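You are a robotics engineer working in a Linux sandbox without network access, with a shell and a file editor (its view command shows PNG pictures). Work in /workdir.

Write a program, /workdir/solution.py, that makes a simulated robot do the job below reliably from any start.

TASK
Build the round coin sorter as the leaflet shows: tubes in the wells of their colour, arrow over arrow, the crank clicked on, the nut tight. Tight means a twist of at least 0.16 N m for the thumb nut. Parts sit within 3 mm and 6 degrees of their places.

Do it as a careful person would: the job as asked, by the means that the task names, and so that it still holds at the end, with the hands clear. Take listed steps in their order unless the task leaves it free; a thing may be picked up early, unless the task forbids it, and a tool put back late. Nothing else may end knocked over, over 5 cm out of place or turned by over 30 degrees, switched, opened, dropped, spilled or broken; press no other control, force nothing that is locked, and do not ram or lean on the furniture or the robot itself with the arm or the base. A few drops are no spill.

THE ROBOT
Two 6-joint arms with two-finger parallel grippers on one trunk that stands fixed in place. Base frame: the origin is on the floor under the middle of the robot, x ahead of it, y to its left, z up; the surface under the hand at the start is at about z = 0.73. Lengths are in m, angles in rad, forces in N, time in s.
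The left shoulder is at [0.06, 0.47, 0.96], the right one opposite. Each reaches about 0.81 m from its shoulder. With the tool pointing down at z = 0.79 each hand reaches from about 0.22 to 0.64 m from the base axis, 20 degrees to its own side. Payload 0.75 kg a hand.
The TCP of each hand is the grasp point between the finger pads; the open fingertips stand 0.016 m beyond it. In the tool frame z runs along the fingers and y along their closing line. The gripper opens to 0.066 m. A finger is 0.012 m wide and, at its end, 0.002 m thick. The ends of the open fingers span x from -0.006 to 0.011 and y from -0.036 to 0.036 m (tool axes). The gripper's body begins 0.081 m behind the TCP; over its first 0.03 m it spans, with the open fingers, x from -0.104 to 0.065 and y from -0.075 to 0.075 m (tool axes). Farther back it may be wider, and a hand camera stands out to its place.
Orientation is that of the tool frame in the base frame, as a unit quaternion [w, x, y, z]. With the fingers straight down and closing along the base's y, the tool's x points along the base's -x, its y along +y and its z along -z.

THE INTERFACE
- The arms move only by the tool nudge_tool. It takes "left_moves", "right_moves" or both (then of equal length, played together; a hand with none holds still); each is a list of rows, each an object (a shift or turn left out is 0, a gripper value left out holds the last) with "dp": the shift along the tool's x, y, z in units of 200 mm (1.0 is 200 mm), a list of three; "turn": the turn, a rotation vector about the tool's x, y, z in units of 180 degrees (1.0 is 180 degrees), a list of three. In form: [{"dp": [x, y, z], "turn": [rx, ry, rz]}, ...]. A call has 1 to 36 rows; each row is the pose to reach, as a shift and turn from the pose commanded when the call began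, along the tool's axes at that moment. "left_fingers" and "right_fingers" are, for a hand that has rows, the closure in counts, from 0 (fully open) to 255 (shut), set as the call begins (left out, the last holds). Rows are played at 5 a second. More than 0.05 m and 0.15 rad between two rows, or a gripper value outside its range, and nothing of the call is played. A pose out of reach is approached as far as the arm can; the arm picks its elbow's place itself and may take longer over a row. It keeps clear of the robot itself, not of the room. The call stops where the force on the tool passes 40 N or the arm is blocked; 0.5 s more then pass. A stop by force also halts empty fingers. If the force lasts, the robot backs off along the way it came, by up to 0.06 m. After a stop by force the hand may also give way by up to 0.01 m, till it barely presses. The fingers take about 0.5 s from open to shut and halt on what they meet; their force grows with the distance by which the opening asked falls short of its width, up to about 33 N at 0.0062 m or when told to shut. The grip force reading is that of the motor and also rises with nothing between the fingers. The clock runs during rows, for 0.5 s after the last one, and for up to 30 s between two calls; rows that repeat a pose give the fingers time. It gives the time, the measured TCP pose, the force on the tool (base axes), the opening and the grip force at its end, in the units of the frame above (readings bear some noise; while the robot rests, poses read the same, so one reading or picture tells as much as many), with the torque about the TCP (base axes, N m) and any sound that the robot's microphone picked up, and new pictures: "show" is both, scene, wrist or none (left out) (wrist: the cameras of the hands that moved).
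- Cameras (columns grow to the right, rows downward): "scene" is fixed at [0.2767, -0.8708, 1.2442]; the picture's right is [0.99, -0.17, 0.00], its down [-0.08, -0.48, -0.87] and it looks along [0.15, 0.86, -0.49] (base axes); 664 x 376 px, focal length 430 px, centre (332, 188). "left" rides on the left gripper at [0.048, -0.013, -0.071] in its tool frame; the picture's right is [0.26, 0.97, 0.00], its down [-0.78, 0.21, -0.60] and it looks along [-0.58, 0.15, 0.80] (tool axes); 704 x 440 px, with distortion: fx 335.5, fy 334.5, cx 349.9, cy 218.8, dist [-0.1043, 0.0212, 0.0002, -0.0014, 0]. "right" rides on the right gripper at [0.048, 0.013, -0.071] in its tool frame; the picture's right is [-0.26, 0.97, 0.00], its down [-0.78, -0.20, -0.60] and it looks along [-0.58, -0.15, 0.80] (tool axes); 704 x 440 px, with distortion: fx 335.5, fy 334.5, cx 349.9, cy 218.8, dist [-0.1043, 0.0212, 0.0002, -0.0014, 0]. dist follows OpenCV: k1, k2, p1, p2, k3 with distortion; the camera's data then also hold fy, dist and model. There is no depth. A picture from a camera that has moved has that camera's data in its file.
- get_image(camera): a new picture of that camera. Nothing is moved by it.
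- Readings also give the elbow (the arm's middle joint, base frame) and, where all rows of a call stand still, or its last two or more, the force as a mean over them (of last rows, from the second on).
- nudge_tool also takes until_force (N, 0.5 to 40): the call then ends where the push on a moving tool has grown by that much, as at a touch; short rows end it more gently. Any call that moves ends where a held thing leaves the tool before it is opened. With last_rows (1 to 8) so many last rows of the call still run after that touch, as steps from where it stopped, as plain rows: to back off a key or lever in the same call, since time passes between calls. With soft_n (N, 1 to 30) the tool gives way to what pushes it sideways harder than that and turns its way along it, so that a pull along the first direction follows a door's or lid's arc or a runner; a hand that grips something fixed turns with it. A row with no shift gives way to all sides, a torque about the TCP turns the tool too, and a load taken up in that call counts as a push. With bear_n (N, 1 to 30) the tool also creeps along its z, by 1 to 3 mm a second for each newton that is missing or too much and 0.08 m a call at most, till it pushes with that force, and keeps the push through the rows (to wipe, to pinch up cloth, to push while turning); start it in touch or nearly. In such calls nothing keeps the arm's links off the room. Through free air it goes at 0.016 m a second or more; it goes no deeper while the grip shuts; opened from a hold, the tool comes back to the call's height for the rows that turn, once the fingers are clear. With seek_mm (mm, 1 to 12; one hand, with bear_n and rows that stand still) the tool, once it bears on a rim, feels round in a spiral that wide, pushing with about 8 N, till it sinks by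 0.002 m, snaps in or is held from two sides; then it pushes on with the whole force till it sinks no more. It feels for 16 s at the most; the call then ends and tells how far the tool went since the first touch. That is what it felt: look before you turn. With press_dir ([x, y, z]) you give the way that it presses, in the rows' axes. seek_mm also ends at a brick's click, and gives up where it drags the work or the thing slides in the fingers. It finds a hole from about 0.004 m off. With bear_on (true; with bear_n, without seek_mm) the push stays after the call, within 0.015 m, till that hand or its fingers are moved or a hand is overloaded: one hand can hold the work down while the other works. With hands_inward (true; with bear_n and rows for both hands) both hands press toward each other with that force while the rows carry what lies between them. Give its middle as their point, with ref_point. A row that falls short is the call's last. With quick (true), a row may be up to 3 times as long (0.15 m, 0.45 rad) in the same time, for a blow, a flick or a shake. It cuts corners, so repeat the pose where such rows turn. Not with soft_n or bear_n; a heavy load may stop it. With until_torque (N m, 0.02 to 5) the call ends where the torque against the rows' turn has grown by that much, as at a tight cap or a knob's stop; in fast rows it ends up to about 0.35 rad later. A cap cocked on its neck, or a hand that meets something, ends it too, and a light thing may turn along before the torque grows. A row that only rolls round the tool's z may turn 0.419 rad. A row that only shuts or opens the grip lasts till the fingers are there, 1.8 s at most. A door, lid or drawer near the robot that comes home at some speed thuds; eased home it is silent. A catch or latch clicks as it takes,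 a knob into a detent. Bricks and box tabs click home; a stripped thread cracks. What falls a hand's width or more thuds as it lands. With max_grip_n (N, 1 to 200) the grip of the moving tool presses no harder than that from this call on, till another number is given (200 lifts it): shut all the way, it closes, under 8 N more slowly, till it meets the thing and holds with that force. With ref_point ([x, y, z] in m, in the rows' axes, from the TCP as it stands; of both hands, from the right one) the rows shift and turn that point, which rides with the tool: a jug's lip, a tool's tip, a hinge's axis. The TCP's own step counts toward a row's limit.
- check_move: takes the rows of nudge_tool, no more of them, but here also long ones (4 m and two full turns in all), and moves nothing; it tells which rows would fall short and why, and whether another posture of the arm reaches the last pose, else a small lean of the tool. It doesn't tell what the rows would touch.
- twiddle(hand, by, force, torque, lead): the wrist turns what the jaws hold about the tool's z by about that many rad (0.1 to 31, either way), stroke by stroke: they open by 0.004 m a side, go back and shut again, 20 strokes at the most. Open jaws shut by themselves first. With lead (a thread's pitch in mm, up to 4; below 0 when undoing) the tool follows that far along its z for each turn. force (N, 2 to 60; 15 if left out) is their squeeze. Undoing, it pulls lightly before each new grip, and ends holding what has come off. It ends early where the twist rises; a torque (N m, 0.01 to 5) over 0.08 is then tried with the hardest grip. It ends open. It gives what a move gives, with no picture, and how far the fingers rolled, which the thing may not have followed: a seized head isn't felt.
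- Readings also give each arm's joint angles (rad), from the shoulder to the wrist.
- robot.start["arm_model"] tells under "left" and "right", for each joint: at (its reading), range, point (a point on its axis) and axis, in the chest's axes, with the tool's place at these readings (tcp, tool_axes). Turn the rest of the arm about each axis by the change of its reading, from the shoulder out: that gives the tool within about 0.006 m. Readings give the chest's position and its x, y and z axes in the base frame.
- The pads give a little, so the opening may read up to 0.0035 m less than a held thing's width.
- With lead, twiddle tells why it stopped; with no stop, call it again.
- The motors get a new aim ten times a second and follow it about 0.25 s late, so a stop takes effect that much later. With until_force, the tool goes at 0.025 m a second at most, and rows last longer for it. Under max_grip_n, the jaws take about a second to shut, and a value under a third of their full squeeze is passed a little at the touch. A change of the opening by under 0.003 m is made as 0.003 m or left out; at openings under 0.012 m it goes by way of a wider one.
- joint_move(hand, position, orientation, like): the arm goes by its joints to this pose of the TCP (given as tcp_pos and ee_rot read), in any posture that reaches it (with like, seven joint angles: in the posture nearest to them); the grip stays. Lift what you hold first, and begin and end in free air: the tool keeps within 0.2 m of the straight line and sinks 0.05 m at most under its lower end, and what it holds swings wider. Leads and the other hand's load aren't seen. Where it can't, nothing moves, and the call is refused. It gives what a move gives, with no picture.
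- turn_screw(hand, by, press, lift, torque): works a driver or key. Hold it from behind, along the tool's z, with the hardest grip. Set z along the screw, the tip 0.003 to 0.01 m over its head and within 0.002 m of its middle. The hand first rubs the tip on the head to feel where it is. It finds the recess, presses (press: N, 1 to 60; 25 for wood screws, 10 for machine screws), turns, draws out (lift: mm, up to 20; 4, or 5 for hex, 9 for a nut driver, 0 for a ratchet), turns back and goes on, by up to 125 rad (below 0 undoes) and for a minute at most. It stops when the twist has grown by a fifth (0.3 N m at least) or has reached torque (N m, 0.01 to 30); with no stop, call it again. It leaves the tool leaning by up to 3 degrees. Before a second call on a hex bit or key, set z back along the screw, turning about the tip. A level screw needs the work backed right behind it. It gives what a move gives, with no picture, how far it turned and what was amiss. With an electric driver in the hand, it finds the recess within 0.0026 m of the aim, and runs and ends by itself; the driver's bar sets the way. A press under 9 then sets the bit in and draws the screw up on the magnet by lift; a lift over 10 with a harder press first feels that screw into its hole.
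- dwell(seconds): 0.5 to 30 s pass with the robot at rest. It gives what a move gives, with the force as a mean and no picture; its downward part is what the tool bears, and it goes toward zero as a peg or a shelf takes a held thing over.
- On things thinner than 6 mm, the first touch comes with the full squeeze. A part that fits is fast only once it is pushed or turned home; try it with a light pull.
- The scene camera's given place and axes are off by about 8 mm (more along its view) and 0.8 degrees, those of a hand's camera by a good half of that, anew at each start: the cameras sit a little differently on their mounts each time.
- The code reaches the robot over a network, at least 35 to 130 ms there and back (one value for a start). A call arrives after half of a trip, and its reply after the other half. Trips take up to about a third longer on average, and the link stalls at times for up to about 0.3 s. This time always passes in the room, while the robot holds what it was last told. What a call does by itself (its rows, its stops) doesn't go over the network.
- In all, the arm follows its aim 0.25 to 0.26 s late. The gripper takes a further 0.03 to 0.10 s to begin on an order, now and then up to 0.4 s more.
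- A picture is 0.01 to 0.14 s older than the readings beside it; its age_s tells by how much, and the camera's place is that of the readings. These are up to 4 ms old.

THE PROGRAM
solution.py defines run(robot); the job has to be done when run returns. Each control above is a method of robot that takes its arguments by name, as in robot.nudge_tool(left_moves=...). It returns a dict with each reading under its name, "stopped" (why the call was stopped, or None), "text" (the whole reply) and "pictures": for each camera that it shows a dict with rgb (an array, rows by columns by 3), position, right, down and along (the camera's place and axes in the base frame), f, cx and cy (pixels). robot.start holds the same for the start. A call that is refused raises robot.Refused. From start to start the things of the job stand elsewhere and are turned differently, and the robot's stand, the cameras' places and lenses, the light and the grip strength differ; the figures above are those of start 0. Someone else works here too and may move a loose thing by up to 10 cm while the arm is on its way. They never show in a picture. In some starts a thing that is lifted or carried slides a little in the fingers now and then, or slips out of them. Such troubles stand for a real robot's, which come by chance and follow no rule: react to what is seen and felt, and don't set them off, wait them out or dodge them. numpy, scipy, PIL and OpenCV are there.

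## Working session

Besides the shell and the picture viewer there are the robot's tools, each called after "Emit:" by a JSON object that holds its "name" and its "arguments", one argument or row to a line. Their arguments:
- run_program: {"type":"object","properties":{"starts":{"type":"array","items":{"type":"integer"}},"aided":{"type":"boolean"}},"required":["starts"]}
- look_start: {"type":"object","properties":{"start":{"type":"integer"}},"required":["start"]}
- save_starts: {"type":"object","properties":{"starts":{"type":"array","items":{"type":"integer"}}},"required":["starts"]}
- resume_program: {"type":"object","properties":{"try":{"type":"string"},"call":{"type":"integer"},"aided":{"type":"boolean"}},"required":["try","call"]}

Start 0 reads:
t: 0.0
left_tcp_pos: [0.3114, 0.1692, 1.0515]
left_ee_rot: [-0.004, 0.001, 1.0, 0.004]
left_contact_force: [1.0, -1.5, 0.6]
left_wrist_torque: [0.07, 0.06, -0.01]
left_opening: 0.0659
left_grasp_force: 0.0
left_joint angles: [0.874, 0.117, 0.0, 1.452, 0.0, 1.583, 0.873]
left_elbow: [0.121, 0.3979, 1.2509]
right_tcp_pos: [0.3398, -0.1002, 0.972]
right_ee_rot: [-0.003, 0.0, 1.0, -0.005]
right_contact_force: [-0.2, 0.9, -0.4]
right_wrist_torque: [-0.04, 0.0, 0.02]
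right_opening: 0.0659
right_grasp_force: 0.1
right_joint angles: [0.923, 0.391, 0.0, 1.325, 0.0, 1.44, 0.922]
right_elbow: [0.1622, -0.3352, 1.215]
chest position: [-0.0, -0.0001, 0.9601]
chest axes: [[1.0, -0.0002, 0.0], [0.0002, 1.0, 0.0], [0.0, 0.0, 1.0]]
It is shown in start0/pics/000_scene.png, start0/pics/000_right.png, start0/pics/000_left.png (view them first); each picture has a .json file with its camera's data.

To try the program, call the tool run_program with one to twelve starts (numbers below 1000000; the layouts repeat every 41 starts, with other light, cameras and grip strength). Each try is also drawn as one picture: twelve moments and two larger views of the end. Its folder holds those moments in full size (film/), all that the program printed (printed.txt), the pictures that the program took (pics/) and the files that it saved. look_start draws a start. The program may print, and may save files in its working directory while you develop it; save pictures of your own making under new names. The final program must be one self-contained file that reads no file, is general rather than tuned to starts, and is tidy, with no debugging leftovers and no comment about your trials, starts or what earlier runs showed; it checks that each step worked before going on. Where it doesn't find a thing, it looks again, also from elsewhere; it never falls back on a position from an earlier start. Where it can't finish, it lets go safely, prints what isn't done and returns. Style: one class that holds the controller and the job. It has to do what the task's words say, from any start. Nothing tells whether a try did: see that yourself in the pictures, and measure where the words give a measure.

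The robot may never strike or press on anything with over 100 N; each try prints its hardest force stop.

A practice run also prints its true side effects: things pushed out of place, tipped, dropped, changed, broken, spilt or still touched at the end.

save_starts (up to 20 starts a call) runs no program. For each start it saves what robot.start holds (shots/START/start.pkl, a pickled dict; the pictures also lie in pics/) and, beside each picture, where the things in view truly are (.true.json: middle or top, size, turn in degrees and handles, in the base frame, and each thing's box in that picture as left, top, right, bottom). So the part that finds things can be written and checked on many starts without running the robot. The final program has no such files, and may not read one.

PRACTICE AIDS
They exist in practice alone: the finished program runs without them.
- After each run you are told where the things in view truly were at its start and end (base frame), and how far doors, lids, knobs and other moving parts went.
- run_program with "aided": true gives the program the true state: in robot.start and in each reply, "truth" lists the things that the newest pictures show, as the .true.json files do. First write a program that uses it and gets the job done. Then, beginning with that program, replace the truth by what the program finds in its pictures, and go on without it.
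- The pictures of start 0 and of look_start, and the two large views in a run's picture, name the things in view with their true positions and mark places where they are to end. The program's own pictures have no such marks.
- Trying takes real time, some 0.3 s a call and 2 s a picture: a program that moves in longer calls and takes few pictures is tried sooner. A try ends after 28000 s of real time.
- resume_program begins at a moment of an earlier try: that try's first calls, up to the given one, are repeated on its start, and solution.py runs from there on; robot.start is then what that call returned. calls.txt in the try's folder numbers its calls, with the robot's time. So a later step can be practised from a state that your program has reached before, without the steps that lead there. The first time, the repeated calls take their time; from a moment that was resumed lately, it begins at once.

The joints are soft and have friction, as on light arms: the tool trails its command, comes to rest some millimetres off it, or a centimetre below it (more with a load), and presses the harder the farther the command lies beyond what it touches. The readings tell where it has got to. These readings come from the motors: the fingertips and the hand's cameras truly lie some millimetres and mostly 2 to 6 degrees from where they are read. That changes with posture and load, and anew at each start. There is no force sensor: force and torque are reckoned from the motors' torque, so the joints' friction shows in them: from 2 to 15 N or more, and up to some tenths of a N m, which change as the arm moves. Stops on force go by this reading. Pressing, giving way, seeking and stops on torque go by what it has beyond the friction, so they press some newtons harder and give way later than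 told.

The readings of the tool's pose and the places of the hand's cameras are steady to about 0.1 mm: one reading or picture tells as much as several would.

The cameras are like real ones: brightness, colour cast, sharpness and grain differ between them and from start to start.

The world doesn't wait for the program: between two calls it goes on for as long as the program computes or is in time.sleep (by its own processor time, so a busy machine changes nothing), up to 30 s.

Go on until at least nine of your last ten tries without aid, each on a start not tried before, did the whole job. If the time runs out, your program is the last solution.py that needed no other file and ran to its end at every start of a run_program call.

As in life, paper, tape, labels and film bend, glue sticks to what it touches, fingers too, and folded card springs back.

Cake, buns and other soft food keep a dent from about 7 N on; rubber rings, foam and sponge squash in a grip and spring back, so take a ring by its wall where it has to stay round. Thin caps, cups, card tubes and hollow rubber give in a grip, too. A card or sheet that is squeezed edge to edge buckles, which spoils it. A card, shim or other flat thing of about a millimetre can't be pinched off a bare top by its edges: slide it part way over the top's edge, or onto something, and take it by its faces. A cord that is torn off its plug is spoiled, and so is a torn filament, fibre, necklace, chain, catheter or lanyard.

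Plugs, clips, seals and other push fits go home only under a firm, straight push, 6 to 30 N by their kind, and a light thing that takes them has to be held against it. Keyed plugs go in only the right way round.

```bash
cd /workdir; ls -laR . | head -50; cat start0/pics/*.json; nproc; free -g; python3 -c "import cv2, scipy, numpy; print(cv2.__version__, scipy.__version__, numpy.__version__)"; pip list 2>/dev/null
```

```text
.:
total 16
drwxr-xr-x  4 agent agent 4096 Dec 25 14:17 .
drwxr-xr-x 22 root  root  4096 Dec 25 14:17 ..
drwxr-xr-x  2 agent agent 4096 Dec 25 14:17 pics
drwxr-xr-x  3 agent agent 4096 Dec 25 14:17 start0

./pics:
total 8
drwxr-xr-x 2 agent agent 4096 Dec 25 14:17 .
drwxr-xr-x 4 agent agent 4096 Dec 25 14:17 ..

./start0:
total 12
drwxr-xr-x 3 agent agent 4096 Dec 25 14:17 .
drwxr-xr-x 4 agent agent 4096 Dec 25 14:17 ..
drwxr-xr-x 2 agent agent 4096 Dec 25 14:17 pics

./start0/pics:
total 1296
drwxr-xr-x 2 agent agent   4096 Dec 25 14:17 .
drwxr-xr-x 3 agent agent   4096 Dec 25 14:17 ..
-rw-r--r-- 1 agent agent    275 Jan  1  1970 000_left.json
-rw-r--r-- 1 agent agent 441921 Jan  1  1970 000_left.png
-rw-r--r-- 1 agent agent    279 Jan  1  1970 000_right.json
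-rw-r--r-- 1 agent agent 428424 Jan  1  1970 000_right.png
-rw-r--r-- 1 agent agent    198 Jan  1  1970 000_scene.json
-rw-r--r-- 1 agent agent 433818 Jan  1  1970 000_scene.png
{"position": [0.2633, 0.1555, 1.1219], "right": [-0.2551, 0.9669, 0.0117], "down": [0.78, 0.1987, 0.5934], "along": [0.5713, 0.1606, -0.8048], "f": 335.5, "cx": 349.9, "cy": 218.8, "fy": 334.5, "dist": [-0.1043, 0.0212, 0.0002, -0.0014, 0], "model": "radial", "age_s": 0.043}{"position": [0.2922, -0.0869, 1.0432], "right": [0.2544, 0.967, -0.0102], "down": [0.7799, -0.1989, 0.5935], "along": [0.5719, -0.1589, -0.8048], "f": 335.5, "cx": 349.9, "cy": 218.8, "fy": 334.5, "dist": [-0.1043, 0.0212, 0.0002, -0.0014, 0], "model": "radial", "age_s": 0.034}{"position": [0.2767, -0.8708, 1.2442], "right": [0.9858, -0.1678, 0.0], "down": [-0.0824, -0.4843, -0.871], "along": [0.1462, 0.8587, -0.4913], "f": 429.6, "cx": 332.0, "cy": 188.0, "age_s": 0.055}2
               total        used        free      shared  buff/cache   available
Mem:               3           0           3           0           0           3
Swap:              0           0           0
4.12.0 1.16.1 2.3.5
```

View /workdir/start0/pics/000_scene.png

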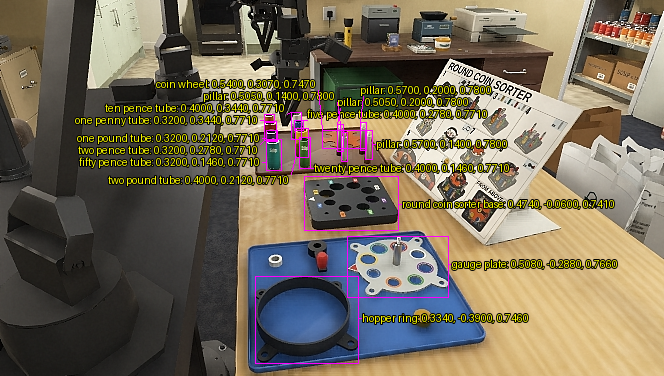

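View /workdir/start0/pics/000_right.png

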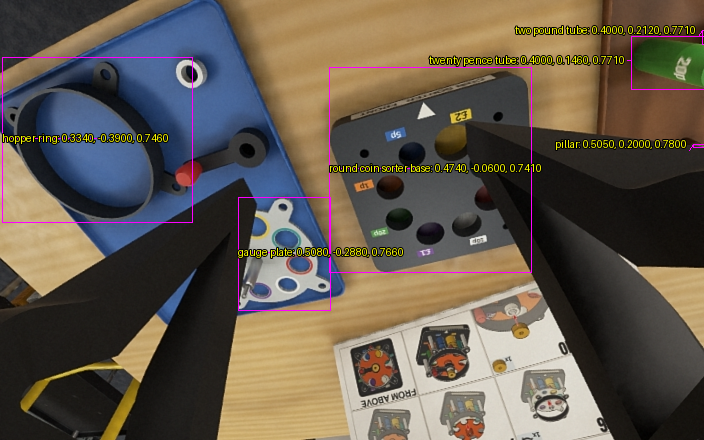

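View /workdir/start0/pics/000_left.png

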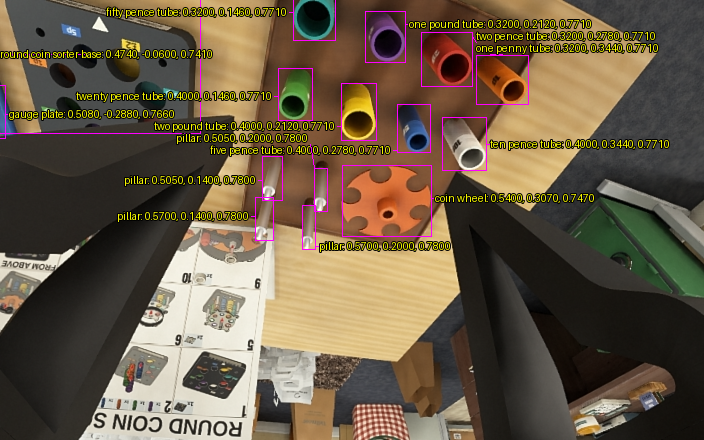

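Emit:
{"name": "save_starts", "arguments": {
  "starts": [0,1,2,3,4,5,6,7,8,9,10,11,12,13,14,15,16,17,18,19]
}}

```text
shots/0: start.pkl, pics/000_scene.true.json, pics/000_right.true.json, pics/000_left.true.json
shots/1: start.pkl, pics/000_scene.true.json, pics/000_right.true.json, pics/000_left.true.json
shots/2: start.pkl, pics/000_scene.true.json, pics/000_right.true.json, pics/000_left.true.json
shots/3: start.pkl, pics/000_scene.true.json, pics/000_right.true.json, pics/000_left.true.json
shots/4: start.pkl, pics/000_scene.true.json, pics/000_right.true.json, pics/000_left.true.json
shots/5: start.pkl, pics/000_scene.true.json, pics/000_right.true.json, pics/000_left.true.json
shots/6: start.pkl, pics/000_scene.true.json, pics/000_right.true.json, pics/000_left.true.json
shots/7: start.pkl, pics/000_scene.true.json, pics/000_right.true.json, pics/000_left.true.json
shots/8: start.pkl, pics/000_scene.true.json, pics/000_right.true.json, pics/000_left.true.json
shots/9: start.pkl, pics/000_scene.true.json, pics/000_right.true.json, pics/000_left.true.json
shots/10: start.pkl, pics/000_scene.true.json, pics/000_right.true.json, pics/000_left.true.json
shots/11: start.pkl, pics/000_scene.true.json, pics/000_right.true.json, pics/000_left.true.json
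shots/12: start.pkl, pics/000_scene.true.json, pics/000_right.true.json, pics/000_left.true.json
shots/13: start.pkl, pics/000_scene.true.json, pics/000_right.true.json, pics/000_left.true.json
shots/14: start.pkl, pics/000_scene.true.json, pics/000_right.true.json, pics/000_left.true.json
shots/15: start.pkl, pics/000_scene.true.json, pics/000_right.true.json, pics/000_left.true.json
shots/16: start.pkl, pics/000_scene.true.json, pics/000_right.true.json, pics/000_left.true.json
shots/17: start.pkl, pics/000_scene.true.json, pics/000_right.true.json, pics/000_left.true.json
shots/18: start.pkl, pics/000_scene.true.json, pics/000_right.true.json, pics/000_left.true.json
shots/19: start.pkl, pics/000_scene.true.json, pics/000_right.true.json, pics/000_left.true.json
```

Emit:
{"name": "look_start", "arguments": {
  "start": 1
}}

```text
t: 0.0
left_tcp_pos: [0.3134, 0.1647, 1.0419]
left_ee_rot: [-0.004, 0.001, 1.0, 0.004]
left_contact_force: [0.1, -0.7, -0.3]
left_wrist_torque: [0.04, 0.06, 0.02]
left_opening: 0.066
left_grasp_force: 0.2
left_joint angles: [0.878, 0.134, 0.0, 1.463, 0.0, 1.557, 0.874]
left_elbow: [0.123, 0.394, 1.2491]
right_tcp_pos: [0.3187, -0.1542, 1.023]
right_ee_rot: [-0.002, 0.0, 1.0, -0.004]
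right_contact_force: [0.6, 0.3, 0.8]
right_wrist_torque: [0.03, -0.04, 0.0]
right_opening: 0.066
right_grasp_force: 0.1
right_joint angles: [0.885, 0.176, 0.0, 1.468, -0.002, 1.508, 0.885]
right_elbow: [0.13, -0.3839, 1.2448]
chest position: [-0.0001, -0.0001, 0.9601]
chest axes: [[1.0, -0.0002, 0.0], [0.0002, 1.0, 0.0], [0.0, 0.0, 1.0]]
pictures: runs/002_start1/pics/000_scene.png, runs/002_start1/pics/000_right.png, runs/002_start1/pics/000_left.png
```

```bash
cd /workdir; ls shots/0 shots/0/pics runs/*; cat shots/0/pics/000_scene.true.json; echo; cat shots/0/pics/000_right.true.json; echo; python3 -c "
import pickle
d=pickle.load(open('shots/0/start.pkl','rb'))
for k,v in d.items():
    if k=='pictures':
        for kk,vv in v.items(): print(kk,{a:(b if a!='rgb' else b.shape) for a,b in vv.items()})
    else: print(k,':',v)
"
```

```text
runs/002_start1:
pics

shots/0:
pics
start.pkl

shots/0/pics:
000_left.json
000_left.png
000_left.true.json
000_right.json
000_right.png
000_right.true.json
000_scene.json
000_scene.png
000_scene.true.json
{"time_s": 0.0, "things": [{"name": "round coin sorter base", "centre": [0.474, -0.06, 0.741], "size": [0.18, 0.185, 0.022], "yaw": -90.0, "tilt": 0, "foot_top_z": [0.73, 0.752], "box": [304, 176, 398, 230]}, {"name": "five pence tube", "centre": [0.4, 0.278, 0.771], "size": [0.024, 0.024, 0.075], "yaw": -90.0, "tilt": 0, "foot_top_z": [0.734, 0.809], "box": [294, 120, 303, 130]}, {"name": "one penny tube", "centre": [0.32, 0.344, 0.771], "size": [0.027, 0.027, 0.075], "yaw": -90.0, "tilt": 0, "foot_top_z": [0.734, 0.809], "box": [264, 114, 274, 122]}, {"name": "twenty pence tube", "centre": [0.4, 0.146, 0.771], "size": [0.028, 0.028, 0.075], "yaw": -90.0, "tilt": 0, "foot_top_z": [0.734, 0.809], "box": [299, 137, 310, 168]}, {"name":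 "one pound tube", "centre": [0.32, 0.212, 0.771], "size": [0.03, 0.03, 0.075], "yaw": -90.0, "tilt": 0, "foot_top_z": [0.734, 0.809], "box": [266, 130, 277, 141]}, {"name": "ten pence tube", "centre": [0.4, 0.344, 0.771], "size": [0.031, 0.031, 0.075], "yaw": -90.0, "tilt": 0, "foot_top_z": [0.734, 0.809], "box": [291, 112, 301, 139]}, {"name": "two pence tube", "centre": [0.32, 0.278, 0.771], "size": [0.032, 0.032, 0.075], "yaw": -90.0, "tilt": 0, "foot_top_z": [0.734, 0.809], "box": [264, 121, 276, 140]}, {"name": "fifty pence tube", "centre": [0.32, 0.146, 0.771], "size": [0.034, 0.034, 0.075], "yaw": -90.0, "tilt": 0, "foot_top_z": [0.734, 0.809], "box": [266, 139, 281, 170]}, {"name": "two pound tube", "centre": [0.4, 0.212, 0.771], "size": [0.035, 0.035, 0.075], "yaw": -90.0, "tilt": 0, "foot_top_z": [0.734, 0.809], "box": [295, 128, 308, 157]}, {"name": "pillar", "centre": [0.505, 0.2, 0.78], "size": [0.014, 0.014, 0.092], "yaw": -90.0, "tilt": 0, "foot_top_z": [0.734, 0.826], "box": [337, 124, 343, 151]}, {"name": "pillar", "centre": [0.57, 0.2, 0.78], "size": [0.014, 0.014, 0.092], "yaw": -90.0, "tilt": 0, "foot_top_z": [0.734, 0.826], "box": [360, 122, 366, 150]}, {"name": "pillar", "centre": [0.505, 0.14, 0.78], "size": [0.014, 0.014, 0.092], "yaw": -90.0, "tilt": 0, "foot_top_z": [0.734, 0.826], "box": [341, 132, 347, 161]}, {"name": "pillar", "centre": [0.57, 0.14, 0.78], "size": [0.014, 0.014, 0.092], "yaw": -90.0, "tilt": 0, "foot_top_z": [0.734, 0.826], "box": [365, 130, 372, 159]}, {"name": "gauge plate", "centre": [0.508, -0.288, 0.766], "size": [0.149, 0.165, 0.065], "yaw": -90.0, "tilt": 0, "foot_top_z": [0.734, 0.799], "box": [347, 236, 448, 297]}, {"name": "hopper ring", "centre": [0.334, -0.39, 0.746], "size": [0.147, 0.147, 0.024], "yaw": -90.0,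 "tilt": 0, "foot_top_z": [0.734, 0.758], "box": [255, 276, 358, 363]}, {"name": "coin wheel", "centre": [0.54, 0.307, 0.747], "size": [0.129, 0.132, 0.026], "yaw": -90.0, "tilt": 0, "foot_top_z": [0.734, 0.76], "box": [322, 130, 366, 148]}]}
{"time_s": 0.0, "things": [{"name": "round coin sorter base", "centre": [0.474, -0.06, 0.741], "size": [0.18, 0.185, 0.022], "yaw": -90.0, "tilt": 0, "foot_top_z": [0.73, 0.752], "box": [329, 67, 531, 272]}, {"name": "five pence tube", "centre": [0.4, 0.278, 0.771], "size": [0.024, 0.024, 0.075], "yaw": -90.0, "tilt": 0, "foot_top_z": [0.734, 0.809]}, {"name": "one penny tube", "centre": [0.32, 0.344, 0.771], "size": [0.027, 0.027, 0.075], "yaw": -90.0, "tilt": 0, "foot_top_z": [0.734, 0.809]}, {"name": "twenty pence tube", "centre": [0.4, 0.146, 0.771], "size": [0.028, 0.028, 0.075], "yaw": -90.0, "tilt": 0, "foot_top_z": [0.734, 0.809], "box": [631, 36, 710, 89]}, {"name": "one pound tube", "centre": [0.32, 0.212, 0.771], "size": [0.03, 0.03, 0.075], "yaw": -90.0, "tilt": 0, "foot_top_z": [0.734, 0.809]}, {"name": "ten pence tube", "centre": [0.4, 0.344, 0.771], "size": [0.031, 0.031, 0.075], "yaw": -90.0, "tilt": 0, "foot_top_z": [0.734, 0.809]}, {"name": "two pence tube", "centre": [0.32, 0.278, 0.771], "size": [0.032, 0.032, 0.075], "yaw": -90.0, "tilt": 0, "foot_top_z": [0.734, 0.809]}, {"name": "fifty pence tube", "centre": [0.32, 0.146, 0.771], "size": [0.034, 0.034, 0.075], "yaw": -90.0, "tilt": 0, "foot_top_z": [0.734, 0.809]}, {"name": "two pound tube", "centre": [0.4, 0.212, 0.771], "size": [0.035, 0.035, 0.075], "yaw": -90.0, "tilt": 0, "foot_top_z": [0.734, 0.809], "box": [702, 30, 708, 44]}, {"name": "pillar", "centre": [0.505, 0.2, 0.78], "size": [0.014, 0.014, 0.092], "yaw": -90.0, "tilt": 0, "foot_top_z": [0.734, 0.826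], "box": [693, 144, 705, 147]}, {"name": "pillar", "centre": [0.57, 0.2, 0.78], "size": [0.014, 0.014, 0.092], "yaw": -90.0, "tilt": 0, "foot_top_z": [0.734, 0.826]}, {"name": "pillar", "centre": [0.505, 0.14, 0.78], "size": [0.014, 0.014, 0.092], "yaw": -90.0, "tilt": 0, "foot_top_z": [0.734, 0.826]}, {"name": "pillar", "centre": [0.57, 0.14, 0.78], "size": [0.014, 0.014, 0.092], "yaw": -90.0, "tilt": 0, "foot_top_z": [0.734, 0.826]}, {"name": "gauge plate", "centre": [0.508, -0.288, 0.766], "size": [0.149, 0.165, 0.065], "yaw": -90.0, "tilt": 0, "foot_top_z": [0.734, 0.799], "box": [238, 197, 330, 310]}, {"name": "hopper ring", "centre": [0.334, -0.39, 0.746], "size": [0.147, 0.147, 0.024], "yaw": -90.0, "tilt": 0, "foot_top_z": [0.734, 0.758], "box": [2, 57, 192, 222]}, {"name": "coin wheel", "centre": [0.54, 0.307, 0.747], "size": [0.129, 0.132, 0.026], "yaw": -90.0, "tilt": 0, "foot_top_z": [0.734, 0.76]}]}
stopped : None
text : t: 0.0
left_tcp_pos: [0.3114, 0.1692, 1.0515]
left_ee_rot: [-0.004, 0.001, 1.0, 0.004]
left_contact_force: [1.0, -1.5, 0.6]
left_wrist_torque: [0.07, 0.06, -0.01]
left_opening: 0.0659
left_grasp_force: 0.0
left_joint angles: [0.874, 0.117, 0.0, 1.452, 0.0, 1.583, 0.873]
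left_elbow: [0.121, 0.3979, 1.2509]
right_tcp_pos: [0.3398, -0.1002, 0.972]
right_ee_rot: [-0.003, 0.0, 1.0, -0.005]
right_contact_force: [-0.2, 0.9, -0.4]
right_wrist_torque: [-0.04, 0.0, 0.02]
right_opening: 0.0659
right_grasp_force: 0.1
right_joint angles: [0.923, 0.391, 0.0, 1.325, 0.0, 1.44, 0.922]
right_elbow: [0.1622, -0.3352, 1.215]
chest position: [-0.0, -0.0001, 0.9601]
chest axes: [[1.0, -0.0002, 0.0], [0.0002, 1.0, 0.0], [0.0, 0.0, 1.0]]
t : 0.0
left_tcp_pos : [0.3114, 0.1692, 1.0515]
left_ee_rot : [-0.004, 0.001, 1.0, 0.004]
left_contact_force : [1.0, -1.5, 0.6]
left_wrist_torque : [0.07, 0.06, -0.01]
left_opening : 0.0659
left_grasp_force : 0.0
left_joint angles : [0.874, 0.117, 0.0, 1.452, 0.0, 1.583, 0.873]
left_elbow : [0.121, 0.3979, 1.2509]
right_tcp_pos : [0.3398, -0.1002, 0.972]
right_ee_rot : [-0.003, 0.0, 1.0, -0.005]
right_contact_force : [-0.2, 0.9, -0.4]
right_wrist_torque : [-0.04, 0.0, 0.02]
right_opening : 0.0659
right_grasp_force : 0.1
right_joint angles : [0.923, 0.391, 0.0, 1.325, 0.0, 1.44, 0.922]
right_elbow : [0.1622, -0.3352, 1.215]
chest position : [-0.0, -0.0001, 0.9601]
chest axes : [[1.0, -0.0002, 0.0], [0.0002, 1.0, 0.0], [0.0, 0.0, 1.0]]
scene {'position': array([ 0.2767, -0.8708,  1.2442]), 'right': array([ 0.9858, -0.1678,  0.    ]), 'down': array([-0.0824, -0.4843, -0.871 ]), 'along': array([ 0.1462,  0.8587, -0.4913]), 'f': 429.6, 'cx': 332.0, 'cy': 188.0, 'age_s': 0.055, 'rgb': (376, 664, 3)}
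right {'position': array([ 0.2922, -0.0869,  1.0432]), 'right': array([ 0.2544,  0.967 , -0.0102]), 'down': array([ 0.7799, -0.1989,  0.5935]), 'along': array([ 0.5719, -0.1589, -0.8048]), 'f': 335.5, 'cx': 349.9, 'cy': 218.8, 'fy': 334.5, 'dist': array([-0.1043,  0.0212,  0.0002, -0.0014,  0.    ]), 'model': 'radial', 'age_s': 0.034, 'rgb': (440, 704, 3)}
left {'position': array([0.2633, 0.1555, 1.1219]), 'right': array([-0.2551,  0.9669,  0.0117]), 'down': array([0.78  , 0.1987, 0.5934]), 'along': array([ 0.5713,  0.1606, -0.8048]), 'f': 335.5, 'cx': 349.9, 'cy': 218.8, 'fy': 334.5, 'dist': array([-0.1043,  0.0212,  0.0002, -0.0014,  0.    ]), 'model': 'radial', 'age_s': 0.043, 'rgb': (440, 704, 3)}
arm_model : {'left': {'at': [0.87441, 0.11764, 0.0, 1.45299, 0.0, 1.58319, 0.87214], 'range': [[-3.05433, 3.05433], [-1.81514, 1.22173], [0.0, 0.0], [0.03491, 3.10669], [-3.05433, 3.05433], [-1.8326, 2.19911], [-3.05433, 3.05433]], 'point': [[0.06, 0.47, -0.048], [0.06, 0.47, 0.0], [0.06, 0.47, 0.0], [0.1205, 0.3976, 0.2909], [0.2488, 0.2442, 0.291], [0.3129, 0.1674, 0.291], [0.3121, 0.1684, 0.1862]], 'axis': [[0.0, 0.0, -1.0], [0.7672, 0.6414, 0.0], [0.0, 0.0, 0.0], [0.7672, 0.6414, 0.0], [-0.6414, 0.7672, -0.0002], [0.7672, 0.6414, 0.0001], [0.0078, -0.0094, 0.9999]], 'slides': [False, False, False, False, False, False, False], 'tcp': [0.3115, 0.1693, 0.0913], 'tool_axes': [[-1.0, 0.0014, 0.007], [0.0015, 1.0, 0.0094], [-0.007, 0.0094, -0.9999]]}, 'right': {'at': [0.92328, 0.39078, 0.0, 1.32418, -0.00052, 1.4392, 0.92171], 'range': [[-3.05433, 3.05433], [-1.81514, 1.22173], [0.0, 0.0], [0.03491, 3.10669], [-3.05433, 3.05433], [-1.8326, 2.19911], [-3.05433, 3.05433]], 'point': [[0.06, -0.47, -0.0481], [0.06, -0.47, 0.0], [0.06, -0.47, 0.0], [0.1621, -0.3349, 0.2547], [0.2815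, -0.1771, 0.226], [0.3412, -0.0981, 0.2116], [0.3405, -0.0992, 0.1069]], 'axis': [[0.0, 0.0, 1.0], [-0.7976, 0.6031, 0.0], [0.0, 0.0, 0.0], [-0.7976, 0.6031, 0.0], [0.5969, 0.7894, -0.1436], [-0.7977, 0.6031, -0.0005], [-0.0071, -0.0102, -0.9999]], 'slides': [False, False, False, False, False, False, False], 'tcp': [0.3399, -0.1002, 0.0119], 'tool_axes': [[-1.0, -0.0009, 0.0063], [-0.001, 0.9999, -0.0102], [-0.0063, -0.0102, -0.9999]]}}
```

View /workdir/runs/002_start1/pics/000_scene.png

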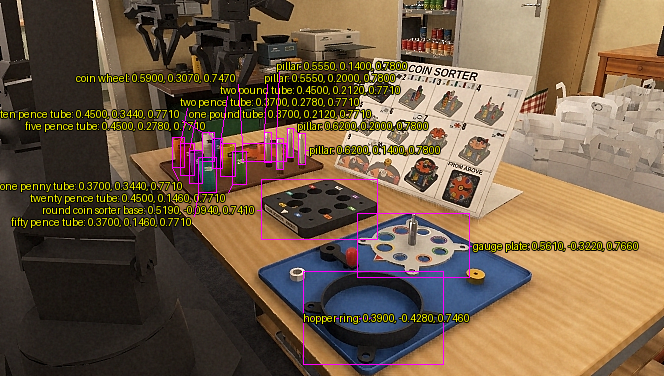

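```bash
cd /workdir; cat > mont.py <<'E'
import sys,cv2,numpy as np
def mont(files,cols,out,scale=1.0):
    ims=[cv2.imread(f) if isinstance(f,str) else f for f in files]
    ims=[cv2.resize(i,None,fx=scale,fy=scale,interpolation=cv2.INTER_AREA if scale<1 else cv2.INTER_CUBIC) for i in ims]
    h=max(i.shape[0] for i in ims);w=max(i.shape[1] for i in ims)
    rows=(len(ims)+cols-1)//cols
    M=np.zeros((rows*h,cols*w,3),np.uint8)
    for k,i in enumerate(ims):
        M[k//cols*h:k//cols*h+i.shape[0],k%cols*w:k%cols*w+i.shape[1]]=i
    cv2.imwrite(out,M)
if __name__=='__main__':
    mont(sys.argv[4:],int(sys.argv[1]),sys.argv[3],float(sys.argv[2]))
E
mkdir -p v; python3 mont.py 3 1 v/m.png $(for i in 0 1 2 3 4 5 6 7 8 9 10 11; do echo shots/$i/pics/000_scene.png; done)
python3 - <<'E'
import json
for s in range(20):
    d={}
    for c in ['scene','left','right']:
        for t in json.load(open(f'/workdir/shots/{s}/pics/000_{c}.true.json'))['things']:
            d[(t['name'],tuple(t['centre']))]=t
    print(s,' | '.join(f"{k[0].replace(' tube','').replace('round coin sorter ','')} {k[1][0]:.3f},{k[1][1]:.3f},{t['yaw']:.0f}" for k,t in d.items()))
E
```

```text
0 base 0.474,-0.060,-90 | five pence 0.400,0.278,-90 | one penny 0.320,0.344,-90 | twenty pence 0.400,0.146,-90 | one pound 0.320,0.212,-90 | ten pence 0.400,0.344,-90 | two pence 0.320,0.278,-90 | fifty pence 0.320,0.146,-90 | two pound 0.400,0.212,-90 | pillar 0.505,0.200,-90 | pillar 0.570,0.200,-90 | pillar 0.505,0.140,-90 | pillar 0.570,0.140,-90 | gauge plate 0.508,-0.288,-90 | hopper ring 0.334,-0.390,-90 | coin wheel 0.540,0.307,-90
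1 base 0.519,-0.094,-89 | five pence 0.450,0.278,-90 | one penny 0.370,0.344,-90 | twenty pence 0.450,0.146,-90 | one pound 0.370,0.212,-90 | ten pence 0.450,0.344,-90 | two pence 0.370,0.278,-90 | fifty pence 0.370,0.146,-90 | two pound 0.450,0.212,-90 | pillar 0.555,0.200,-90 | pillar 0.620,0.200,-90 | pillar 0.555,0.140,-90 | pillar 0.620,0.140,-90 | gauge plate 0.561,-0.322,-89 | hopper ring 0.390,-0.428,-89 | coin wheel 0.590,0.307,-90
2 base 0.465,0.065,-93 | five pence 0.400,0.428,-90 | one penny 0.320,0.494,-90 | twenty pence 0.400,0.296,-90 | one pound 0.320,0.362,-90 | ten pence 0.400,0.494,-90 | two pence 0.320,0.428,-90 | fifty pence 0.320,0.296,-90 | two pound 0.400,0.362,-90 | pillar 0.505,0.350,-90 | pillar 0.570,0.350,-90 | pillar 0.505,0.290,-90 | pillar 0.570,0.290,-90 | gauge plate 0.510,-0.177,-89 | hopper ring 0.339,-0.283,-89 | coin wheel 0.540,0.457,-90
3 base 0.465,0.035,-91 | five pence 0.400,0.378,-90 | one penny 0.320,0.444,-90 | twenty pence 0.400,0.246,-90 | one pound 0.320,0.312,-90 | ten pence 0.400,0.444,-90 | two pence 0.320,0.378,-90 | fifty pence 0.320,0.246,-90 | two pound 0.400,0.312,-90 | pillar 0.505,0.300,-90 | pillar 0.570,0.300,-90 | pillar 0.505,0.240,-90 | pillar 0.570,0.240,-90 | gauge plate 0.519,-0.220,-88 | hopper ring 0.349,-0.327,-88 | coin wheel 0.540,0.407,-90
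4 base 0.436,0.070,-76 | five pence 0.400,0.428,-90 | one penny 0.320,0.494,-90 | twenty pence 0.400,0.296,-90 | one pound 0.320,0.362,-90 | ten pence 0.400,0.494,-90 | two pence 0.320,0.428,-90 | fifty pence 0.320,0.296,-90 | two pound 0.400,0.362,-90 | pillar 0.505,0.350,-90 | pillar 0.570,0.350,-90 | pillar 0.505,0.290,-90 | pillar 0.570,0.290,-90 | gauge plate 0.525,-0.206,-92 | hopper ring 0.347,-0.301,-92 | coin wheel 0.540,0.457,-90
5 base 0.486,-0.034,-75 | five pence 0.450,0.328,-90 | one penny 0.370,0.394,-90 | twenty pence 0.450,0.196,-90 | one pound 0.370,0.262,-90 | ten pence 0.450,0.394,-90 | two pence 0.370,0.328,-90 | fifty pence 0.370,0.196,-90 | two pound 0.450,0.262,-90 | pillar 0.555,0.250,-90 | pillar 0.620,0.250,-90 | pillar 0.555,0.190,-90 | pillar 0.620,0.190,-90 | gauge plate 0.563,-0.262,-88 | hopper ring 0.392,-0.369,-88 | coin wheel 0.590,0.357,-90
6 base 0.452,0.014,-95 | five pence 0.400,0.378,-90 | one penny 0.320,0.444,-90 | twenty pence 0.400,0.246,-90 | one pound 0.320,0.312,-90 | ten pence 0.400,0.444,-90 | two pence 0.320,0.378,-90 | fifty pence 0.320,0.246,-90 | two pound 0.400,0.312,-90 | pillar 0.505,0.300,-90 | pillar 0.570,0.300,-90 | pillar 0.505,0.240,-90 | pillar 0.570,0.240,-90 | gauge plate 0.521,-0.230,-93 | hopper ring 0.342,-0.322,-93 | coin wheel 0.540,0.407,-90
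7 base 0.468,-0.034,-87 | five pence 0.400,0.328,-90 | one penny 0.320,0.394,-90 | twenty pence 0.400,0.196,-90 | one pound 0.320,0.262,-90 | ten pence 0.400,0.394,-90 | two pence 0.320,0.328,-90 | fifty pence 0.320,0.196,-90 | two pound 0.400,0.262,-90 | pillar 0.505,0.250,-90 | pillar 0.570,0.250,-90 | pillar 0.505,0.190,-90 | pillar 0.570,0.190,-90 | gauge plate 0.524,-0.249,-92 | hopper ring 0.348,-0.346,-92 | coin wheel 0.540,0.357,-90
8 base 0.508,-0.042,-85 | five pence 0.450,0.328,-90 | one penny 0.370,0.394,-90 | twenty pence 0.450,0.196,-90 | one pound 0.370,0.262,-90 | ten pence 0.450,0.394,-90 | two pence 0.370,0.328,-90 | fifty pence 0.370,0.196,-90 | two pound 0.450,0.262,-90 | pillar 0.555,0.250,-90 | pillar 0.620,0.250,-90 | pillar 0.555,0.190,-90 | pillar 0.620,0.190,-90 | gauge plate 0.570,-0.276,-92 | hopper ring 0.393,-0.373,-92 | coin wheel 0.590,0.357,-90
9 base 0.491,0.061,-89 | five pence 0.450,0.428,-90 | one penny 0.370,0.494,-90 | twenty pence 0.450,0.296,-90 | one pound 0.370,0.362,-90 | ten pence 0.450,0.494,-90 | two pence 0.370,0.428,-90 | fifty pence 0.370,0.296,-90 | two pound 0.450,0.362,-90 | pillar 0.555,0.350,-90 | pillar 0.620,0.350,-90 | pillar 0.555,0.290,-90 | pillar 0.620,0.290,-90 | gauge plate 0.560,-0.189,-92 | hopper ring 0.383,-0.285,-92 | coin wheel 0.590,0.457,-90
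10 base 0.503,0.059,-92 | five pence 0.450,0.428,-90 | one penny 0.370,0.494,-90 | twenty pence 0.450,0.296,-90 | one pound 0.370,0.362,-90 | ten pence 0.450,0.494,-90 | two pence 0.370,0.428,-90 | fifty pence 0.370,0.296,-90 | two pound 0.450,0.362,-90 | pillar 0.555,0.350,-90 | pillar 0.620,0.350,-90 | pillar 0.555,0.290,-90 | pillar 0.620,0.290,-90 | gauge plate 0.562,-0.148,-92 | hopper ring 0.385,-0.245,-92 | coin wheel 0.590,0.457,-90
11 base 0.507,-0.036,-85 | five pence 0.450,0.328,-90 | one penny 0.370,0.394,-90 | twenty pence 0.450,0.196,-90 | one pound 0.370,0.262,-90 | ten pence 0.450,0.394,-90 | two pence 0.370,0.328,-90 | fifty pence 0.370,0.196,-90 | two pound 0.450,0.262,-90 | pillar 0.555,0.250,-90 | pillar 0.620,0.250,-90 | pillar 0.555,0.190,-90 | pillar 0.620,0.190,-90 | gauge plate 0.569,-0.267,-87 | hopper ring 0.400,-0.377,-87 | coin wheel 0.590,0.357,-90
12 base 0.507,-0.047,-92 | five pence 0.450,0.328,-90 | one penny 0.370,0.394,-90 | twenty pence 0.450,0.196,-90 | one pound 0.370,0.262,-90 | ten pence 0.450,0.394,-90 | two pence 0.370,0.328,-90 | fifty pence 0.370,0.196,-90 | two pound 0.450,0.262,-90 | pillar 0.555,0.250,-90 | pillar 0.620,0.250,-90 | pillar 0.555,0.190,-90 | pillar 0.620,0.190,-90 | gauge plate 0.562,-0.303,-92 | hopper ring 0.385,-0.400,-92 | coin wheel 0.590,0.357,-90
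13 base 0.468,0.021,-93 | five pence 0.400,0.378,-90 | one penny 0.320,0.444,-90 | twenty pence 0.400,0.246,-90 | one pound 0.320,0.312,-90 | ten pence 0.400,0.444,-90 | two pence 0.320,0.378,-90 | fifty pence 0.320,0.246,-90 | two pound 0.400,0.312,-90 | pillar 0.505,0.300,-90 | pillar 0.570,0.300,-90 | pillar 0.505,0.240,-90 | pillar 0.570,0.240,-90 | gauge plate 0.524,-0.193,-91 | hopper ring 0.348,-0.290,-91 | coin wheel 0.540,0.407,-90
14 base 0.439,-0.033,-83 | five pence 0.400,0.328,-90 | one penny 0.320,0.394,-90 | twenty pence 0.400,0.196,-90 | one pound 0.320,0.262,-90 | ten pence 0.400,0.394,-90 | two pence 0.320,0.328,-90 | fifty pence 0.320,0.196,-90 | two pound 0.400,0.262,-90 | pillar 0.505,0.250,-90 | pillar 0.570,0.250,-90 | pillar 0.505,0.190,-90 | pillar 0.570,0.190,-90 | gauge plate 0.506,-0.276,-90 | hopper ring 0.331,-0.377,-90 | coin wheel 0.540,0.357,-90
15 base 0.434,-0.028,-101 | five pence 0.400,0.328,-90 | one penny 0.320,0.394,-90 | twenty pence 0.400,0.196,-90 | one pound 0.320,0.262,-90 | ten pence 0.400,0.394,-90 | two pence 0.320,0.328,-90 | fifty pence 0.320,0.196,-90 | two pound 0.400,0.262,-90 | pillar 0.505,0.250,-90 | pillar 0.570,0.250,-90 | pillar 0.505,0.190,-90 | pillar 0.570,0.190,-90 | gauge plate 0.514,-0.249,-92 | hopper ring 0.337,-0.346,-92 | coin wheel 0.540,0.357,-90
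16 base 0.457,0.122,-87 | five pence 0.400,0.478,-90 | one penny 0.320,0.544,-90 | twenty pence 0.400,0.346,-90 | one pound 0.320,0.412,-90 | ten pence 0.400,0.544,-90 | two pence 0.320,0.478,-90 | fifty pence 0.320,0.346,-90 | two pound 0.400,0.412,-90 | pillar 0.505,0.400,-90 | pillar 0.570,0.400,-90 | pillar 0.505,0.340,-90 | pillar 0.570,0.340,-90 | gauge plate 0.507,-0.117,-88 | hopper ring 0.336,-0.224,-88 | coin wheel 0.540,0.507,-90
17 base 0.407,-0.073,-89 | five pence 0.350,0.278,-90 | one penny 0.270,0.344,-90 | twenty pence 0.350,0.146,-90 | one pound 0.270,0.212,-90 | ten pence 0.350,0.344,-90 | two pence 0.270,0.278,-90 | fifty pence 0.270,0.146,-90 | two pound 0.350,0.212,-90 | pillar 0.455,0.200,-90 | pillar 0.520,0.200,-90 | pillar 0.455,0.140,-90 | pillar 0.520,0.140,-90 | gauge plate 0.474,-0.296,-90 | hopper ring 0.301,-0.399,-90 | coin wheel 0.490,0.307,-90
18 base 0.506,-0.041,-94 | five pence 0.450,0.328,-90 | one penny 0.370,0.394,-90 | twenty pence 0.450,0.196,-90 | one pound 0.370,0.262,-90 | ten pence 0.450,0.394,-90 | two pence 0.370,0.328,-90 | fifty pence 0.370,0.196,-90 | two pound 0.450,0.262,-90 | pillar 0.555,0.250,-90 | pillar 0.620,0.250,-90 | pillar 0.555,0.190,-90 | pillar 0.620,0.190,-90 | gauge plate 0.568,-0.250,-91 | hopper ring 0.393,-0.350,-91 | coin wheel 0.590,0.357,-90
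19 base 0.470,0.001,-91 | five pence 0.400,0.378,-90 | one penny 0.320,0.444,-90 | twenty pence 0.400,0.246,-90 | one pound 0.320,0.312,-90 | ten pence 0.400,0.444,-90 | two pence 0.320,0.378,-90 | fifty pence 0.320,0.246,-90 | two pound 0.400,0.312,-90 | pillar 0.505,0.300,-90 | pillar 0.570,0.300,-90 | pillar 0.505,0.240,-90 | pillar 0.570,0.240,-90 | gauge plate 0.515,-0.225,-93 | hopper ring 0.336,-0.318,-93 | coin wheel 0.540,0.407,-90
```

View /workdir/v/m.png

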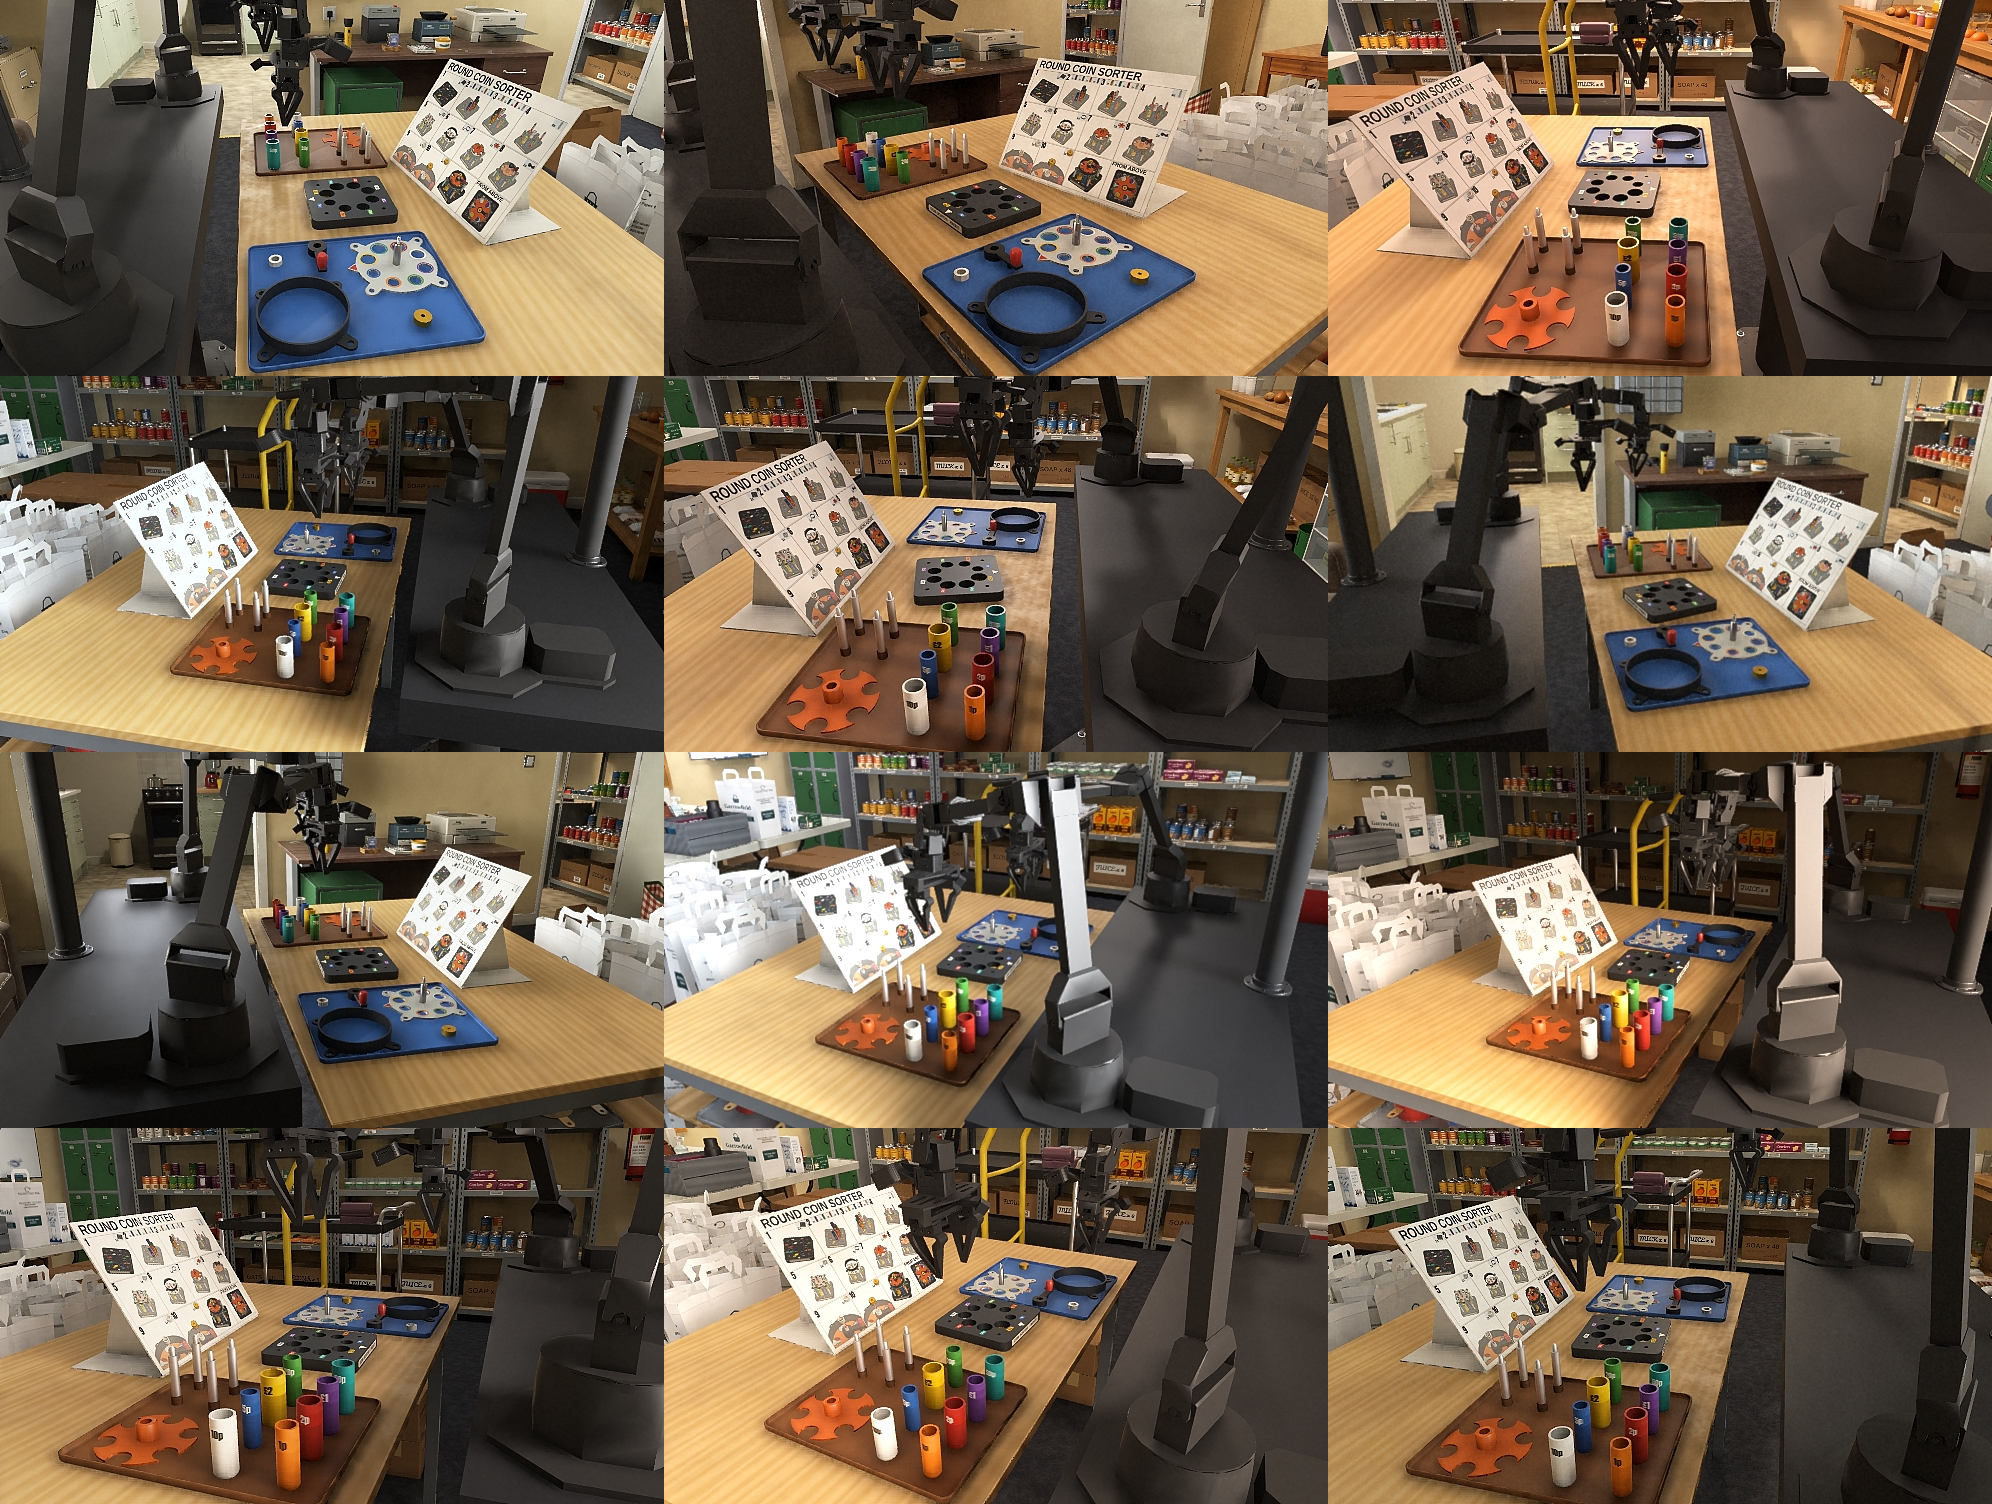

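```bash
cd /workdir; cat > solution.py <<'E'
import numpy as np, pickle
from scipy.spatial.transform import Rotation as Rot
DOWN=np.diag([-1.,1,-1])
def Rq(q): return Rot.from_quat([q[1],q[2],q[3],q[0]]).as_matrix()
def rz(a): return Rot.from_euler('z',a,degrees=True).as_matrix()
def ry(a): return Rot.from_euler('y',a,degrees=True).as_matrix()
class C:
    def __init__(s,robot):
        s.r=robot; s.last=robot.start; s.log=[]
        s.cmd={h:(np.array(s.last[h+'_tcp_pos']),Rq(s.last[h+'_ee_rot'])) for h in('left','right')}
    def go(s,h,p,R,show='wrist',step=0.03,hold=2,**k):
        p0,R0=s.cmd[h]; p=np.array(p,float)
        d=R0.T@(p-p0); w=Rot.from_matrix(R0.T@R).as_rotvec()
        n=int(max(1,np.ceil(np.linalg.norm(d)/step),np.ceil(np.linalg.norm(w)/0.12)))
        rows=[dict(dp=list(d*min(i,n)/n/0.2),turn=list(w*min(i,n)/n/np.pi)) for i in range(1,n+1+hold)]
        o=s.r.nudge_tool(**{h+'_moves':rows},show=show,**k)
        s.cmd[h]=(p,R); s.last=o; s.log.append(dict(h=h,p=p,R=R,o=o))
        print(h,np.round(p,3),'err',np.round((np.array(o[h+'_tcp_pos'])-p)*1000,1),np.round(Rot.from_matrix(Rq(o[h+'_ee_rot'])@R.T).as_rotvec(degrees=True),2),o['stopped'],o['t'],o[h+'_contact_force'])
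        return o
def run(robot):
    c=C(robot)
    c.go('left',[0.31,0.3,1.0],DOWN)
    o=c.go('right',[0.55,-0.06,0.95],ry(-20)@DOWN)
    print(o['text']); print(o.keys())
    for y in (-0.14,-0.04,0.04):
        c.go('right',[0.63,y,0.93],ry(-15)@DOWN)
    for y in (0.04,-0.04,-0.14):
        c.go('right',[0.60,y,0.86],ry(-15)@DOWN)
    c.go('right',[0.43,-0.06,0.86],DOWN)
    c.go('right',[0.43,-0.06,0.80],DOWN)
    c.go('right',[0.45,-0.28,0.86],DOWN)
    c.go('right',[0.33,-0.25,0.80],DOWN)
    c.go('right',[0.30,-0.37,0.84],DOWN)
    c.go('right',[0.47,-0.42,0.79],DOWN)
    c.go('left',[0.32,0.25,0.90],DOWN)
    c.go('left',[0.48,0.17,0.87],DOWN)
    c.go('left',[0.50,0.30,0.85],DOWN)
    pickle.dump(c.log,open('log.pkl','wb'))
E
```

```text
(no output)
```

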